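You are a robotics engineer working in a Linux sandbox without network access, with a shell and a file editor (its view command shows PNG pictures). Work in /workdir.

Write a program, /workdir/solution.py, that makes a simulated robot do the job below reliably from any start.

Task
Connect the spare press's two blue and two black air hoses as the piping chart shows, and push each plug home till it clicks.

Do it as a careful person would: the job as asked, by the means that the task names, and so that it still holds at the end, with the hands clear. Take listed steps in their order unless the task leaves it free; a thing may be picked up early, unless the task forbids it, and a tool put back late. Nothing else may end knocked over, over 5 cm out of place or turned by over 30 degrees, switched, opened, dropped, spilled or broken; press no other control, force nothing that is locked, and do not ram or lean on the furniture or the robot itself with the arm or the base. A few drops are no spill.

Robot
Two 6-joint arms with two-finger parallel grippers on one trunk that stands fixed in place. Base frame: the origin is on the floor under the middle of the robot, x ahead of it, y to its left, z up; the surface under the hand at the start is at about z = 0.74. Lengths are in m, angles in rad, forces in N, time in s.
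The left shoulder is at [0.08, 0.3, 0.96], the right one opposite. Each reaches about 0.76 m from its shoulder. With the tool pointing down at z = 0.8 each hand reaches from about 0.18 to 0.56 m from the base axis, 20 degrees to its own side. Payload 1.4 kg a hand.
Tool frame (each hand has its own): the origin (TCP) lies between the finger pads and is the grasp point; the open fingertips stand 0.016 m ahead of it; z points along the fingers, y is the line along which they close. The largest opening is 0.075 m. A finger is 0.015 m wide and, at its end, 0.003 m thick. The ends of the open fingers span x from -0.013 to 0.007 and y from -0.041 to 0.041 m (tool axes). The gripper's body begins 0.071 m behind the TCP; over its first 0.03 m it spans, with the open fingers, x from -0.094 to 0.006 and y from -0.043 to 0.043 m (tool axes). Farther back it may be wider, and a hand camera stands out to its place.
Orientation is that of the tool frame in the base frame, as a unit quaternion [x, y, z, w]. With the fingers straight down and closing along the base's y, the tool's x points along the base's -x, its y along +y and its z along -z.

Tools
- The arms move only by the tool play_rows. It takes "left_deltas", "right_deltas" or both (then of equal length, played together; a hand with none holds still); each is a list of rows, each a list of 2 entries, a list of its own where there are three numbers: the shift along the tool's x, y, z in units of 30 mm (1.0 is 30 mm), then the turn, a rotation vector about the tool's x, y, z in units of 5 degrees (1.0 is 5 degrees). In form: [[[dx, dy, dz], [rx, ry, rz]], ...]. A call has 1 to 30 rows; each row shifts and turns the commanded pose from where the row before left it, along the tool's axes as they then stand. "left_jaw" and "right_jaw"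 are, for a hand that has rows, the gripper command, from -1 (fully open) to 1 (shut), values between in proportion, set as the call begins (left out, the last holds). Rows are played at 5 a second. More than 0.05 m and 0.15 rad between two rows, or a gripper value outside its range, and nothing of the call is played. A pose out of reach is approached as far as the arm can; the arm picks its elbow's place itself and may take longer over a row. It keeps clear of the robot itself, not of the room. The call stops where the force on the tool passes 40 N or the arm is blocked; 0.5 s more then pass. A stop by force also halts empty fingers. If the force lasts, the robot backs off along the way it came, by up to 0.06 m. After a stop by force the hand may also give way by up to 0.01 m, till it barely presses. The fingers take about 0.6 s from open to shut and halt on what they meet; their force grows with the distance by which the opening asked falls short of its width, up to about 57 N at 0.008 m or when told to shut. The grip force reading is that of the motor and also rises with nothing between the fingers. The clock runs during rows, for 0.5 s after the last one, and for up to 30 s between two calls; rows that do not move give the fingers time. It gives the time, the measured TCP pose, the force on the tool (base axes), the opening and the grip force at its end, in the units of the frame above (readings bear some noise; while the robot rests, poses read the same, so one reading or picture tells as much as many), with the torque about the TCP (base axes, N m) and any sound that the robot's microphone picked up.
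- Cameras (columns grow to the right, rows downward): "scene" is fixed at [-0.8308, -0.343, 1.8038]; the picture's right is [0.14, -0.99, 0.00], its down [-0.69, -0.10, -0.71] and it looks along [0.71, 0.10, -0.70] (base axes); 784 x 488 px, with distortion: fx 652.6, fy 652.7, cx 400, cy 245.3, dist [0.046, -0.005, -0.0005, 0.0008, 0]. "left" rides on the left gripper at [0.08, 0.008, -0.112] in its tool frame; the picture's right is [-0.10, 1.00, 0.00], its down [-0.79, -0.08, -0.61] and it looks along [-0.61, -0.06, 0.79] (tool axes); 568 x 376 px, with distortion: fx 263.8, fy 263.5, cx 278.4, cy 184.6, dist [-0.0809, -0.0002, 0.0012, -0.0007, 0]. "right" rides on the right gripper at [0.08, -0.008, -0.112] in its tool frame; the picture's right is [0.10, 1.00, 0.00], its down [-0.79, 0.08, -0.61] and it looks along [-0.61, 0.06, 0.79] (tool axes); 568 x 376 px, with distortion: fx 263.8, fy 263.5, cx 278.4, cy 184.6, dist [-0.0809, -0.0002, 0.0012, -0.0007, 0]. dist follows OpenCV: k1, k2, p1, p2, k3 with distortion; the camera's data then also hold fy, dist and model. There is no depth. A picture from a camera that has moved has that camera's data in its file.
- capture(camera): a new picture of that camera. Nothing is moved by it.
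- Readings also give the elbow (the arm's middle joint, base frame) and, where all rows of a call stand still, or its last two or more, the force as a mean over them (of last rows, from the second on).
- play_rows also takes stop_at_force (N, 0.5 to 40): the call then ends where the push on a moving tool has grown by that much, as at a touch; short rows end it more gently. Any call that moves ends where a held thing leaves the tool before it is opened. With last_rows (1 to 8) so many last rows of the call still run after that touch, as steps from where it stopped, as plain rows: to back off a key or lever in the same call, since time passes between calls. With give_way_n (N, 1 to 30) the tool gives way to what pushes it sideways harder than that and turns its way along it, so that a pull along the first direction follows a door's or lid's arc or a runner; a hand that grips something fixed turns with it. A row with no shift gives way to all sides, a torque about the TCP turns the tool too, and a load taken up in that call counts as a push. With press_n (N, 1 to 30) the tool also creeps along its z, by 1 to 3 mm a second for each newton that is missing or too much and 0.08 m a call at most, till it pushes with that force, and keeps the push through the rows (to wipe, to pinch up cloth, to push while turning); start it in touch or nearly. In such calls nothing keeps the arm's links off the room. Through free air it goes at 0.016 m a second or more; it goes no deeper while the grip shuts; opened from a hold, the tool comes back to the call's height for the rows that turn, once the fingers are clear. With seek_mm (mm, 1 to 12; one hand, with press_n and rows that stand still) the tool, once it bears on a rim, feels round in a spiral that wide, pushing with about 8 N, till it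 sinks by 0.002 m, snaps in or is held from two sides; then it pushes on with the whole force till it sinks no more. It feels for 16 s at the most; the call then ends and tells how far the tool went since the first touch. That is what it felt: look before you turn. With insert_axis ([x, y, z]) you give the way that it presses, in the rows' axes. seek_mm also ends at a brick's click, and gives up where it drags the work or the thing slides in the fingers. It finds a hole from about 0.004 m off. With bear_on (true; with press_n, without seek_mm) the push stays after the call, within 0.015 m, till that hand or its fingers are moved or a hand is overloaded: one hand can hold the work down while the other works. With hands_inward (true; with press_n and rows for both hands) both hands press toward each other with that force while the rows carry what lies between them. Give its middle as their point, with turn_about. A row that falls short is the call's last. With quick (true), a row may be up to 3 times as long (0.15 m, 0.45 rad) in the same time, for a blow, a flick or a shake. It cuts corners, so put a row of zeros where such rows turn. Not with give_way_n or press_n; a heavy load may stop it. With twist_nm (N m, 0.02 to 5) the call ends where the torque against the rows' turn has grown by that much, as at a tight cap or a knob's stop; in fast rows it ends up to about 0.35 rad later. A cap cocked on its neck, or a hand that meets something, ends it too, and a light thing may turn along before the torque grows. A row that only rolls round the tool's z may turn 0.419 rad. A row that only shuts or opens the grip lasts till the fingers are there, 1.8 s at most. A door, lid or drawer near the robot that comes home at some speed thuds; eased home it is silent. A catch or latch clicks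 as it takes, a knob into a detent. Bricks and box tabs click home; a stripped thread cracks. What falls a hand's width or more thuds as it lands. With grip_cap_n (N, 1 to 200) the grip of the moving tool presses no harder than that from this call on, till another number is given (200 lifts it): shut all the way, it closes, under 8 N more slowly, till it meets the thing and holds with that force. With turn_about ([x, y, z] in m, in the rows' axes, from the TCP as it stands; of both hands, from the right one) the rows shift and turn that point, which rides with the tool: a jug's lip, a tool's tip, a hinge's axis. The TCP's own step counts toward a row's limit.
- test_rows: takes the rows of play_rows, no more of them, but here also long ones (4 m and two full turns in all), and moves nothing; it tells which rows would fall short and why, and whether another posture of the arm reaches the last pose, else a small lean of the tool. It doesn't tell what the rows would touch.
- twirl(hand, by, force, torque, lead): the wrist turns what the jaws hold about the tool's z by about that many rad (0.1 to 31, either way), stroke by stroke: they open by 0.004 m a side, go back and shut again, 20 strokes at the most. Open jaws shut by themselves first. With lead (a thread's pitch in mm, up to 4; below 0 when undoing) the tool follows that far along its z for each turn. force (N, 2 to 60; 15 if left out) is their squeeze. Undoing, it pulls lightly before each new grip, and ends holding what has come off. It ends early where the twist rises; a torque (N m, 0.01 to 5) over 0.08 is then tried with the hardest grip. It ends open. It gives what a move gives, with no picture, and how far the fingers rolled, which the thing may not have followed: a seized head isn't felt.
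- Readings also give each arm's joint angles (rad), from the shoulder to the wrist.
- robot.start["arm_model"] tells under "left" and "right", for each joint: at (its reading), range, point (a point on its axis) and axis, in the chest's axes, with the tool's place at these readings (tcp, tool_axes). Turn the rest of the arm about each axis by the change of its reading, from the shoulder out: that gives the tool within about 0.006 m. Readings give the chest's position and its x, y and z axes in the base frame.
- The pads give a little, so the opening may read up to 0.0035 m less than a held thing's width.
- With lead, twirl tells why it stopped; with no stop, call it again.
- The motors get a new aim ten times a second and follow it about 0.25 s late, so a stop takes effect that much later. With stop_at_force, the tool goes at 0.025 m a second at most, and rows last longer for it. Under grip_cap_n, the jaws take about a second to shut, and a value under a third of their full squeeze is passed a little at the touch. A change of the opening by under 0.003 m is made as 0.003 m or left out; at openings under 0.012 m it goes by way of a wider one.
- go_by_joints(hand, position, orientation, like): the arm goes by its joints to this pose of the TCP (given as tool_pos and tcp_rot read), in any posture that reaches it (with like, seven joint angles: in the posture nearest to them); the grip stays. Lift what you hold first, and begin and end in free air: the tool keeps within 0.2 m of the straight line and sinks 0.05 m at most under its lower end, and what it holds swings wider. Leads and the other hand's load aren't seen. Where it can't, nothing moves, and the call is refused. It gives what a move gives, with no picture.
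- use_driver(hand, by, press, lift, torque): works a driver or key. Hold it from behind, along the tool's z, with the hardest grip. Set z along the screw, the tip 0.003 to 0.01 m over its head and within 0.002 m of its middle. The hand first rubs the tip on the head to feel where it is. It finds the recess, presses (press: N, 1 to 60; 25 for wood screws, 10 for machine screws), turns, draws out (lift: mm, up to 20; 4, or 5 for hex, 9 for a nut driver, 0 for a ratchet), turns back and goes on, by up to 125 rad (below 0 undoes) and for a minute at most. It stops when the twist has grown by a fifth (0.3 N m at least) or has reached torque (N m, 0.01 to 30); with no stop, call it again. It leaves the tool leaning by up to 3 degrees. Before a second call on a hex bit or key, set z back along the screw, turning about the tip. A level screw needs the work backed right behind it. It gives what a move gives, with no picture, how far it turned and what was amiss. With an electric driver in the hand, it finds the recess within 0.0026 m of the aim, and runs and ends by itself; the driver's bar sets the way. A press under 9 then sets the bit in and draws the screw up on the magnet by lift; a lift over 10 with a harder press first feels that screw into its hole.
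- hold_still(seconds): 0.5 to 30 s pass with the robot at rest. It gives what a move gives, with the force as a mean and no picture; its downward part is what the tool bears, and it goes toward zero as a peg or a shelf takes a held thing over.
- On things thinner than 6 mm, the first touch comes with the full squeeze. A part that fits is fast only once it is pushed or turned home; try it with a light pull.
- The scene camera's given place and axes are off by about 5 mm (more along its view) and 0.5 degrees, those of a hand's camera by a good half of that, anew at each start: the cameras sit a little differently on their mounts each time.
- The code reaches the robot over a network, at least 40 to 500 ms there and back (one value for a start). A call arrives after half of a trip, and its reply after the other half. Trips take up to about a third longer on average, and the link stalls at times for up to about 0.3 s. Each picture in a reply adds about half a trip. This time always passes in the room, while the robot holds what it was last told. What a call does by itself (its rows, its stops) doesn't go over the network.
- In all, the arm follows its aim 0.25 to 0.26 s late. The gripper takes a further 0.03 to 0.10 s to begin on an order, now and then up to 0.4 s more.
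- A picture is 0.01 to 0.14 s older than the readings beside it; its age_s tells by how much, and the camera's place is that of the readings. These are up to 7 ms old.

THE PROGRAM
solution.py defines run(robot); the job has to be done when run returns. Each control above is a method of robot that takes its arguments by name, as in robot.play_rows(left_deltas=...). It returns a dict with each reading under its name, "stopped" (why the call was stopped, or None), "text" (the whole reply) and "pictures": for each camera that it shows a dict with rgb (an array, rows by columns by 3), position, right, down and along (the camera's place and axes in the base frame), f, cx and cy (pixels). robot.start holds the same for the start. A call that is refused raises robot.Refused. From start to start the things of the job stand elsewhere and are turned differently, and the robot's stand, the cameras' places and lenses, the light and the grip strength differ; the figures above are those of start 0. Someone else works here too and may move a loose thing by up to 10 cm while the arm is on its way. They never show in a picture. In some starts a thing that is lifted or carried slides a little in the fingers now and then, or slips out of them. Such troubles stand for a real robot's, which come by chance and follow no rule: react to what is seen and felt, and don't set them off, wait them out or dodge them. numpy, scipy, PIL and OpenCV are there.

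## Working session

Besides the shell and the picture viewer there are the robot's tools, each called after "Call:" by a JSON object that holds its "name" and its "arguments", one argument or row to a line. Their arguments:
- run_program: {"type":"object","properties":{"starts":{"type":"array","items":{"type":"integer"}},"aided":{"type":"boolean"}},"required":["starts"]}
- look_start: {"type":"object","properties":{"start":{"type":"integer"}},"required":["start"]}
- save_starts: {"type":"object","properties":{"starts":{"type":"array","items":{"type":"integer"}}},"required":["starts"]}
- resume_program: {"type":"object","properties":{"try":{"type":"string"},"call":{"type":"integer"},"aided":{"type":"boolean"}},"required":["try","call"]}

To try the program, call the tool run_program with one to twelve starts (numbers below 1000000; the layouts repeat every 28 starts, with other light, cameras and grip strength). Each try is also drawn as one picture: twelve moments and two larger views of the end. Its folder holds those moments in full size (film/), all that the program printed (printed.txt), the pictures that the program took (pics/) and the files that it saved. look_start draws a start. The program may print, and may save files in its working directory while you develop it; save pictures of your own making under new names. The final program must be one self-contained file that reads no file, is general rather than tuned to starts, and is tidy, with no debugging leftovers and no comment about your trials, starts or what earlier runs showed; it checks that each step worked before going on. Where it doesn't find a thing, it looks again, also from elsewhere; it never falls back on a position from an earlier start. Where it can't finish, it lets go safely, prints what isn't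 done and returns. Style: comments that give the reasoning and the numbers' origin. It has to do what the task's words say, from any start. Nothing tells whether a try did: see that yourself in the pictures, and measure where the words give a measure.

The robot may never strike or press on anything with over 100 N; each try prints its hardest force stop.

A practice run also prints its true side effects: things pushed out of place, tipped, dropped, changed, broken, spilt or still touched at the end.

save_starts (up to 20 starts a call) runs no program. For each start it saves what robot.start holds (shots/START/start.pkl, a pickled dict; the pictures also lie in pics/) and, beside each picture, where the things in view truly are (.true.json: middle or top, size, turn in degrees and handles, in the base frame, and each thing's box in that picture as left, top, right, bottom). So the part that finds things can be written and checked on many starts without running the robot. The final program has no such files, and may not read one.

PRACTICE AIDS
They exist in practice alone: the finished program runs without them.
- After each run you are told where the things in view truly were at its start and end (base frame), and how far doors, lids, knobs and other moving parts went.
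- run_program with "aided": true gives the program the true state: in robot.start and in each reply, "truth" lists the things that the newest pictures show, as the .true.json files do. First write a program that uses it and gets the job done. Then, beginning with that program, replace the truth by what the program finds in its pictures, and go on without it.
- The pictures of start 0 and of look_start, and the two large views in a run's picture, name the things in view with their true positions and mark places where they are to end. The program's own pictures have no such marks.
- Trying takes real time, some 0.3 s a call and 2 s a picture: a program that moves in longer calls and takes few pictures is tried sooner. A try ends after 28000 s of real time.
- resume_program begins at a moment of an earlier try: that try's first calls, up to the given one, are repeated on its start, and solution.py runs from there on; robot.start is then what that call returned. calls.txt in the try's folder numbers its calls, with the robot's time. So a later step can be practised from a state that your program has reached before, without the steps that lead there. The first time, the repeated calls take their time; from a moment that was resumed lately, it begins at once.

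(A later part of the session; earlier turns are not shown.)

```bash
cd /workdir && wc -l src/*.py && cat src/70_job.py
```

```text
   163 src/10_kin.py
   172 src/20_cam.py
   140 src/30_press.py
   190 src/35_plug.py
   191 src/40_arm.py
   329 src/50_bench.py
   219 src/60_plan.py
   398 src/65_hands.py
   450 src/70_job.py
  2252 total


# ---------------------------------------------------------------- the job

MOST_SETBACKS, MOST_MOVES = 24, 36  # a job without trouble takes 3 to 6 moves
MOST_PULLS, MOST_SHOVES, MOST_RETURNS, MOST_CLEARINGS = 4, 12, 6, 4
MOST_SLIDE, MOST_SHIFT = 0.066, 0.044  # how far the press is moved for a while, and left: it has to end within 5 cm


def viewpoint(hand, place, height=0.96, turn=0.0, pitch=0.0):
    """A tool frame from which the camera has the place on the table above the fingers in its picture."""
    x, y = place[:2] - arm_base(hand)[:2]
    return from_polar(hand, np.array([np.clip(np.arctan2(y, x), -2.3, 2.3), np.clip(np.hypot(x, y) - 0.02, 0.24, 0.43),
                                      height, turn, pitch, 0.0]))


class Job:
    def __init__(self, robot):
        self.bench = Bench(robot)
        self.moves = dict.fromkeys(PORT_U, 0)  # how often a plug was to be laid ready for each port
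        self.clearings = dict.fromkeys(PORT_U, 0)  # how often another hose has been moved out of its way
        self.calibrated, self.pulls, self.shoves, self.returns = False, 0, 0, 0
        self.stale = None  # the points of the table that want a new look; None for all

    def calibrate_cameras(self):
        for arm in self.bench.arms.values():
            arm.mount, _ = fit_mount(arm.look(), arm.given_mount)

    def find_press(self):
        bench = self.bench
        for bearing in (None, -30, 40, 0, 75, -55):
            for hand, arm in bench.arms.items():
                if bearing is not None:
                    bench.use(hand)
                    bench.travel(arm, from_polar(hand, np.array([bearing * DEG * SIDE[hand], 0.25, 0.99, 0, 0, 0])), 0.02)
                if bench.look(arm, search=True).view is not None:
                    return
        raise Setback('the press is nowhere to be seen')

    def calibrate_arms(self):
        bench = self.bench
        for hand in sorted(SIDE, key=lambda hand: np.linalg.norm(bench.place[:2] - arm_base(hand)[:2])):
            if np.linalg.norm(bench.place[:2] - arm_base(hand)[:2]) < 0.62:
                arm = bench.use(hand)
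                for u, height, turn, pitch in ((-0.1, 0.95, 0, 0), (0, 0.92, 30, 10), (0.1, 0.95, 0, 0), (0, 0.92, -30, 0)):
                    bench.travel(arm, viewpoint(hand, apply(bench.press, (u, -0.03, 0)), height, turn * DEG, pitch * DEG), 0.02)
                    bench.look(arm, search=True)
        bench.chart = bench.press

    def zone(self, us, vs):
        """Points that cover that part of the table, in the press's frame."""
        u, v = np.meshgrid(np.arange(min(us), max(us) + MM, 0.025), np.arange(min(vs), max(vs) + MM, 0.025))
        X = apply(self.bench.press, np.c_[u.ravel(), v.ravel(), np.full(u.size, LYING_Z - TABLE)])
        return X[self.bench.room(X) > 0]

    def scan(self, X):
        """Looks at the points from above, each time from where most of the rest shows."""
        bench, views = self.bench, []
        if not len(X):
            return
        for hand, arm in bench.arms.items():
            poses = from_polar(hand, np.array([(SIDE[hand] * bearing * DEG, distance, 0.96, turn * DEG, 0, 0) for bearing in range(-60, 136, 15)
                                               for distance in (0.23, 0.3, 0.37, 0.44) for turn in (-60, 0, 60)]))
            for pose in poses[(bench.clearance(hand, poses, 0.02) > 0.04) & (poses[:, 1, 3] * SIDE[hand] > -0.05)]:
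                camera = pose @ arm.mount
                # A plug has to show as a whole.
                shown = np.linalg.norm(X - camera[:3, 3], axis=1) < 0.45
                for d in patch((-20, 20), (-20, 20)):
                    shown &= bench.in_sight(arm.shot, X + d, camera)
                views.append((arm, pose, shown))
        rest = np.ones(len(X), bool)
        while True:
            arm, pose, shown = max(views, key=lambda view: (view[2] & rest).mean() / (1 + np.linalg.norm(view[0].pose[:3, 3] - view[1][:3, 3])))
            if (shown & rest).mean() <= 0.015:
                return
            bench.travel(bench.use(arm.hand), pose, 0.02)
            bench.look(arm)
            rest &= ~shown

    def pinches(self, paths, port, anchor, otherwise):
        """Ways to take the hoses themselves, with their costs. otherwise is that of the best way to take a plug."""
        bench, colour = self.bench, COLOUR_OF[port]
        if not anchor:  # a loose hose is best held at its waist, and must not be mistaken for a seated one
            seated = [apply(bench.press, mouth(other) - [0, LEG / 2, 0]) for other in bench.plugged if COLOUR_OF[other] == colour]
            stretches = [(stretch, 40 * (WAIST - stretch.back) + (not stretch.side) * DRAGGING / 2)
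                         for path in paths for stretch in bench.stretches(colour, path, WAIST - 0.01)
                         if all(np.linalg.norm(stretch.place - place) > 0.14 for place in seated)]
        elif otherwise > 2 * REGRIP:
            if not paths:  # the loose end is out of sight, so the hose is followed from its port
                start = bench.press @ port_frame(anchor, HOME)
                start[2, 3] = LYING_Z
                paths = [bench.trace(Stretch(colour, start))[0][::-1]]
            stretches = [(stretch, REGRIP + 20 * (HOSE_LENGTH - stretch.slack)) for stretch in bench.stretches(colour, paths[0], 0.26)]
        else:
            stretches = []
        return [(cost + more, grip) for stretch, more in stretches for grip, cost in grips_for(bench, stretch)]

    def choose(self, plugs, port, anchor=None, limits=()):
        """The best way to bring one of the plugs nearer to the port: a grip, and where to lay it, or None to seat it.

        anchor holds its hose's other end. With limits, the hose is only laid ready, outside those work zones.
        """
        bench, options, grips = self.bench, [(np.inf, None, None)], []
        ways, side = {} if limits else seaters(bench, port), np.sign(PORT_U[port])
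        paths, fuss = [], 0 if anchor else np.clip(15 - 1.5 * self.moves[port], 0, 12)
        for plug in plugs:
            path, bend = bench.trace(plug)
            paths.append(path)
            # Once this plug is seated, the other has to lie beyond the port, where the hand has room. It does if the
            # hose bends that way, uncrossed, and is drawn in from there. Each move in vain makes that count less.
            inward = bend == side or side * apply(inverse(plug.pose), path[-1])[1] > -0.008
            u, v, _ = apply(inverse(bench.press), path[-1]) - mouth(port) + [0, LEG, 0]
            inside = rescale(side * u * min(LEG / np.hypot(u, v), 1), 0.11, 0.05)
            unseen = not any(np.linalg.norm(other.place - path[-1]) < 0.04 for other in bench.loose if other.colour == plug.colour)
            # A plug that is turned far while its hose stays lying throws a loop in it.
            coiled = rescale(np.arccos(unit(plug.pose[:3, 0]) @ bench.press[:3, 1]), 70 * DEG, 115 * DEG)
            for grip, cost in grips_for(bench, plug):
                grips.append((cost + (0 if anchor else DRAGGING), grip))
                if (grip.hand, grip.pitch) in ways and not grip.flip and not grip.roll:
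                    options.append((cost + ways[grip.hand, grip.pitch] - min(ways.values())
                                    + fuss * max(inward, inside, unseen, coiled), grip, None))
        if min(cost for cost, _, _ in options) > REGRIP:
            grips += self.pinches(paths, port, anchor, min((cost for cost, _ in grips), default=np.inf))
            best = {(grip.hand, grip.flip, bool(grip.plug.back)): (cost, grip) for cost, grip in sorted(grips, key=lambda item: -item[0])}
            spots = Spots(bench, anchor, limits)
            for cost, grip in best.values():
                spot, more = spots.best(grip, port)
                options.append((cost + more, grip, spot))
        return min(options, key=lambda option: option[0])[1:]

    def bring(self, grip, spot, port, anchor=None):
        """Does what was chosen."""
        bench = self.bench
        if grip is None:
            raise Setback('no plug can be taken')
        handling, before = Handling(bench, grip), apply(grip.plug.pose, (0.5 * grip.plug.back, 0, 0))
        self.moves[port] += spot is not None
        try:
            if grip.plug.back:
                handling.pinch()
                bench.forget_hose(grip.plug.colour, grip.plug.path)
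            else:
                handling.take(spot is None)
            if spot is None:
                handling.seat(port, anchor)
            elif anchor and grip.plug.back:
                handling.drag(spot)
            else:
                handling.lay(spot, anchor is None)
        except Setback:
            bench.failed.append(grip)
            handling.give_up(anchor)
            raise
        bench.failed = [old for old in bench.failed if old.plug.colour != grip.plug.colour]
        X = self.zone((-0.56, 0.56), (-0.4, 0.16))
        after = apply(bench.press, mouth(port)) if spot is None else spot[:3, 3]
        self.stale = X[(np.linalg.norm(X - before, axis=1) < 0.17) | (np.linalg.norm(X - after, axis=1) < 0.28)]

    def free_hose(self):
        """Pulls at a hose that runs under the press. Returns False if there is none."""
        bench, options = self.bench, []
        for plug in bench.loose:
            path = apply(inverse(bench.press), bench.trace(plug)[0])
            plate = path.clip([-PLATE_U, -PLATE_V, 0], [PLATE_U, PLATE_V, 1])  # its nearest points
            gaps = np.linalg.norm(path - plate, axis=1)
            (u, v, _), i = path.T, gaps.argmin()
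            # The path may also cut off a narrow loop that reaches under the plate.
            shown = ndimage.maximum_filter(bench.ground[plug.colour], 5)[cells_of(apply(bench.press, np.linspace(path[i], plate[i], 8)))]
            if gaps[i] > 0.035 or (gaps[i] > 0 and shown.min() < 0.3):
                continue
            side = np.sign(u[0])
            behind = bench.press @ frame(np.eye(3), (side * (PLATE_U + 0.012), v[i], 0))
            inner = bench.ground[plug.colour][cells_of(apply(behind, patch((0,), range(25, 130, 2))))].max() > 0.3
            # It is pulled along the press's length, since across that the press would ride along on the hose.
            # Once most of it is out, only the corner is left on it. The inner leg would curl round the outer one.
            if side * u[0] < PLATE_U + PULLS[0] and 0.008 * i < 0.26 and not inner:
                pulls = [(0, (side * (PLATE_U + 0.07), v[gaps == gaps[i]].max() - 0.025), length) for length in PULLS]
            else:
                pulls = [(slant, (u[i], v[i]) + (0.008 * i - 0.02) * np.array([side * np.cos(slant), -np.sin(slant)]), 0.1)
                         for slant in np.array([35, 50, 65]) * DEG]
            for slant, place, length in pulls:
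                start = bench.press @ frame(spin(2, np.arccos(side) - side * slant), (*place, LYING_Z - TABLE))
                for grip, cost in grips_for(bench, plug):
                    poses = shifted(grip.frame(start), np.outer((0, length), start[:3, 0]) + 0.025 * UP)
                    ends = tightness(bench.clearance(grip.hand, poses, 0.014)) + strain(bench.arms[grip.hand].angles(poses), 0.3)
                    options.append((cost + ends.max() - 60 * (side * u[i] + v[i]) - slant - 25 * length, grip, start, length))
        cost, grip, start, length = min(options, key=lambda option: option[0], default=(np.inf, None, None, None))
        if cost == np.inf:
            return False
        self.pulls += 1
        handling = Handling(bench, grip)
        try:
            handling.take()
            handling.draw_out(start, length)
        except Setback:
            bench.failed.append(grip)
            handling.give_up(None)
            raise
        bench.doubt_press(0.005)
        X = self.zone((-0.56, 0.56), (-0.4, 0.16))
        self.scan(X[np.linalg.norm(X - start[:3, 3], axis=1) < 0.27])
        return True

    def least_room(self):
        """The hand's clearance at the tightest of the empty ports."""
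        bench = self.bench
        return min(max(seat_room(bench, hand, port, SEAT_PITCHES[1]) for hand in SIDE) for port in PORT_U if port not in bench.plugged)

    def room_wanted(self):
        """How far each end of the press should go back for the hand to fit between the ports and the platform."""
        bench, start = self.bench, self.bench.place
        best = -np.inf, None
        for left, right in sorted(np.ndindex(13, 13), key=lambda steps: sum(steps) + max(steps)):
            left, right = 0.006 * left, 0.006 * right
            moved = bench.chart @ frame(spin(2, (right - left) / 0.36), (0, (left + right) / 2, 0))
            if left + right > 2 * MOST_SLIDE:
                continue
            bench.place = np.r_[moved[:2, 3], heading_of(moved[:3, 0])]
            room = self.least_room()
            best = max(best, (room, (left, right)))
            if room > 0.011:
                break
        bench.place = start
        return best[1]

    def shove(self, target, sense, distance, port=None):
        """Slides the press back (sense 1) or forward, with the side of the shut fingers against that point of it."""
        bench, way, options = self.bench, sense * self.bench.press[:3, 1], []
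        for hand in SIDE:
            for facing in (1, -1):
                point = np.array([-3, 4.5 * facing * sense, 6]) * MM
                for pitch in (0.0, 12 * DEG, -8 * DEG):
                    R = attitude(heading_of(facing * bench.press[:3, 0]), pitch)
                    line = frame(R, apply(bench.press, target) - R @ point)
                    q = bench.arms[hand].angles(shifted(line, distance * way))
                    room = bench.clearance(hand, shifted(line, np.outer([-0.012], way)), SHUT, port)[0]
                    if room > 0.002 and joint_room(q) > 0:
                        aim = q + jacobian(hand, q, point).T @ way * 24 / STIFFNESS
                        options.append((min(room, 0.012) * 40 + min(joint_room(aim), 0.4) - abs(pitch), hand, line, point))
        if not options:
            raise Setback('the press cannot be reached')
        _, hand, line, point = max(options, key=lambda option: option[0])
        arm, near = bench.use(hand), -0.009 * way
        bench.travel(arm, shifted(line, near + 0.06 * UP), SHUT)
        before = bench.press
        bench.look(arm)
        line = bench.press @ inverse(before) @ line
        arm.follow([shifted(line, near + z * UP) for z in (0.03, 0.012)], 0.012)
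        arm.settle(shifted(line, near), 1.5 * MM)
        arm.follow([line], 0.012, free=False)
        for force in (4, 9):
            arm.push(line, point, force * way)
        start = last = way @ apply(arm.pose, point)
        for _ in range(30):  # the force eases off as the press moves, or it would run on
            arm.push(line, point, force * way)
            now = way @ apply(arm.pose, point)
            moved = now - start - 0.25 * MM * (force - 9)  # so much the arm gives, unread
            if moved > distance - 5 * MM or force > 26:
                break
            force, last = force + 1.2 - 0.16 * (now - last) / MM - 0.6 * (moved > 3 * MM), now
        arm.relax()
        arm.follow([shifted(arm.pose, -0.012 * way), shifted(arm.pose, -0.012 * way + 0.05 * UP)], 0.012, free=False)
        bench.press_slid(target[0], sense * max(moved, 0))
        self.look_at_press(arm, target[0] / 2)
        if self.stale is not None:
            self.stale = np.vstack([self.stale, self.zone((-0.3, 0.3), (-0.1, 0.16))])

    def look_at_press(self, arm, u=0.0):
        bench = self.bench
        for turn in (0, 30, -30):
            bench.travel(arm, viewpoint(arm.hand, apply(bench.press, (u, -0.03, 0)), 0.95, turn * DEG), 0.02)
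            if bench.look(arm, search=True).view is not None:
                return
        raise Setback('the press is out of sight')

    def make_room(self):
        """Slides the press back from the platform, end by end, if the hand would not fit in between."""
        bench = self.bench
        while self.shoves < MOST_SHOVES and self.least_room() < (0.005 if bench.plugged else 0.009):
            now = inverse(bench.chart) @ bench.press
            short = self.room_wanted() - apply(now, [(-0.18, 0, 0), (0.18, 0, 0)])[:, 1]
            spare = MOST_SLIDE - np.linalg.norm(now[:2, 3])
            free = [port for port in (('LEFT A', 'LEFT B'), ('RIGHT A', 'RIGHT B'))[short.argmax()] if port not in bench.plugged]
            if short.max() < 0.003 or spare < 0.004 or not free:
                return
            self.shoves += 1
            self.shove(mouth(free[0]), 1, min(short.max() + 0.004, 0.03, spare / 0.5), free[0])

    def draw_back(self):
        """While the press stands too far from its place, pushes it forward at the cylinder that is farther back."""
        bench, ends = self.bench, np.array([(-0.18, 0.053, 0.05), (0.18, 0.053, 0.05)])
        while self.returns < MOST_RETURNS:
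            moved = inverse(bench.chart) @ bench.press
            excess = np.linalg.norm(moved[:2, 3]) - MOST_SHIFT
            if excess < 0 or moved[1, 3] < 0.01:
                return
            self.returns += 1
            self.shove(ends[apply(moved, ends)[:, 1].argmax()], -1, min(2 * excess + 0.012, 0.03))

    def clear_away(self, plugs, port, limit):
        """Moves one of these plugs' hoses out of the port's work zone. Returns False if that can't be done."""
        outer = [hose[1] for hose in HOSES if self.bench.plugged.isdisjoint(hose)]
        begun = sum(len(self.bench.plugged.intersection(hose)) == 1 for hose in HOSES)
        plugs = [plug for plug in plugs if any(COLOUR_OF[other] == plug.colour for other in outer)]
        if not plugs or begun > 1 or self.clearings[port] == MOST_CLEARINGS:
            return False
        colour = plugs[0].colour
        # It is laid ready for its own port if it can be, but not where other hoses are to be seated before it.
        own = [other for other in outer if COLOUR_OF[other] == colour][-1]
        limits = [limit + np.sign(limit) * 0.03, *(np.sign(PORT_U[other]) * STAGE for other in outer[:outer.index(own)] if other != port)]
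        grip, spot = self.choose([plug for plug in plugs if plug.colour == colour], own, None, limits)
        if grip is not None:
            self.clearings[port] += 1
            self.bring(grip, spot, own)
        return grip is not None

    def begin_hose(self, port, paths):
        """Does the next thing toward seating the first plug of a hose. paths holds each loose plug's hose."""
        bench, colour = self.bench, COLOUR_OF[port]
        own = [plug for plug in paths if plug.colour == colour]
        if own and bench.unplugged(colour) > 2:
            nearest = min(own, key=lambda plug: np.linalg.norm(paths[plug] - apply(bench.press, mouth(port)), axis=1).mean())
            own = [plug for plug in own if plug is nearest or np.linalg.norm(plug.place - paths[nearest][-1]) < 0.04]
        grip, spot = self.choose(own, port)
        # Its other plug will land up to 0.19 m beyond the port, and is hard to take well if it lies on a hose there.
        ready = grip is not None and spot is None
        limit = np.sign(PORT_U[port]) * ((abs(PORT_U[port]) + 0.19 if ready else STAGE) - 0.03 * self.clearings[port])
        others = [plug for plug, path in paths.items() if plug not in own and work_zone(bench, path, limit).mean() > 0.15]
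        if others and others[0].colour == colour and not ready:
            others += own  # either of two alike hoses may go
        if not self.clear_away(others, port, limit):
            self.bring(grip, spot, port)

    def end_hose(self, port, anchor, paths):
        """Does the next thing toward seating the second plug of the hose that anchor holds."""
        bench, colour = self.bench, COLOUR_OF[port]
        plugs, bend = [plug for plug in paths if plug.colour == colour], apply(bench.press, mouth(anchor) - [0, LEG, 0])

        def doubt(plug):
            """Its hose has to bend in front of the anchor, and should not lead to another loose plug."""
            paired = any(np.linalg.norm(other.place - paths[plug][-1]) < 0.03 for other in plugs if other is not plug)
            return np.linalg.norm(plug.bend - bend) + 0.1 * paired

        mates = [plug for plug in sorted(plugs, key=doubt)[:1] if doubt(plug) < 0.24 or bench.unplugged(colour) == 1]
        if mates and mates[0].crowding > 0.5 and any(grip.plug.colour == colour for grip in bench.failed[-1:]):
            others = [plug for plug, path in paths.items()
                      if plug is not mates[0] and np.linalg.norm(path - mates[0].place, axis=1).min() < 0.03]
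            if self.clear_away(others, port, np.sign(PORT_U[anchor]) * STAGE):
                return
        self.bring(*self.choose(mates, port, anchor), port, anchor)

    def step(self):
        """Does the next thing that is wanted, from a fresh look."""
        bench = self.bench
        # A hose that is begun comes first. Its outer port does, so that the other plug trails on the open table.
        colour, *ports = min((hose for hose in HOSES if not bench.plugged.issuperset(hose[1:])), key=bench.plugged.isdisjoint)
        port, other = sorted(ports, key=lambda port: port in bench.plugged)
        self.make_room()
        self.survey(colour)
        paths = {plug: bench.trace(plug)[0] for plug in bench.loose}
        if other in bench.plugged:
            self.end_hose(port, other, paths)
        else:
            self.begin_hose(port, paths)

    def inspect(self):
        """Looks the ports over, and takes up again any that twice shows empty and never plugged."""
        bench, empty = self.bench, dict.fromkeys(self.bench.plugged, 0)
        for arm in bench.arms.values():
            arm.pops = 0
        for u, turn in ((-0.09, 0), (0.09, 0), (-0.14, 30), (0.14, -30), (0, 0)):
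            if not empty:
                return
            place = apply(bench.press, (u, -0.06, 0))
            arm = bench.use(min(SIDE, key=lambda hand: np.linalg.norm(place - arm_base(hand))))
            bench.travel(arm, viewpoint(arm.hand, place, 0.95, turn * DEG), 0.02)
            shot = bench.look(arm)
            for port in list(empty):
                verdict = shows_plug(shot, port, COLOUR_OF[port])
                empty[port] += verdict is not None
                if verdict:
                    del empty[port]
        bench.plugged -= {port for port, count in empty.items() if count > 1}

    def survey(self, colour):
        """Looks again where things may have moved, and after a setback all over, farther out too if a plug is missing."""
        bench = self.bench
        if self.stale is not None:
            self.scan(self.stale)
            return
        self.scan(self.zone((-0.52, 0.52), (-0.36, 0.12)))
        if sum(plug.colour == colour for plug in bench.loose) < bench.unplugged(colour):
            X = self.zone((-0.66, 0.66), (-0.52, 0.24))
            u, v, _ = apply(inverse(bench.press), X).T
            table = np.maximum(bench.ground['table'], 1 - bench.ground['seen'])
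            self.scan(X[((np.abs(u) > 0.52) | (np.abs(v + 0.12) > 0.24)) & (blur(table, 8)[cells_of(X)] > 0.5)])

    def prepare(self):
        if not self.calibrated:
            self.calibrate_cameras()
            self.find_press()
            self.calibrate_arms()
            self.calibrated = True
        self.scan(self.zone((-0.52, 0.52), (-0.36, 0.12)))
        while self.pulls < MOST_PULLS and self.free_hose():
            pass
        self.stale = np.zeros((0, 3))

    def work(self):
        """Goes on from a fresh look after each setback, till the job is done or there is no hope of it."""
        bench, prepared, setbacks = self.bench, False, 0
        while setbacks < MOST_SETBACKS and sum(self.moves.values()) < MOST_MOVES:
            try:
                if not prepared:
                    self.prepare()
                    prepared = True
                if any(arm.pops for arm in bench.arms.values()):
                    self.inspect()
                    raise Setback('a plug was heard to pop out')
                if len(bench.plugged) < len(PORT_U):
                    self.step()
                    continue
                self.draw_back()
                self.inspect()
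                if len(bench.plugged) == len(PORT_U):
                    return
                raise Setback('a plug has come out')
            except Setback as why:
                print(f'Setback: {why}')
                setbacks, self.stale = setbacks + 1, None

    def finish(self):
        try:
            if self.calibrated:
                self.draw_back()
        except Setback as why:
            print(f'The press could not be put back: {why}')
        for arm in self.bench.arms.values():
            try:
                self.bench.park(arm)
            except Setback as why:
                print(f'The {arm.hand} arm could not be parked: {why}')
        missing = [f'{colour} plug in port {port}' for port, colour in COLOUR_OF.items() if port not in self.bench.plugged]
        print('Not done: ' + ', '.join(missing) if missing else 'All eight plugs have clicked home.')


def run(robot):
    job = Job(robot)
    job.work()
    job.finish()
```

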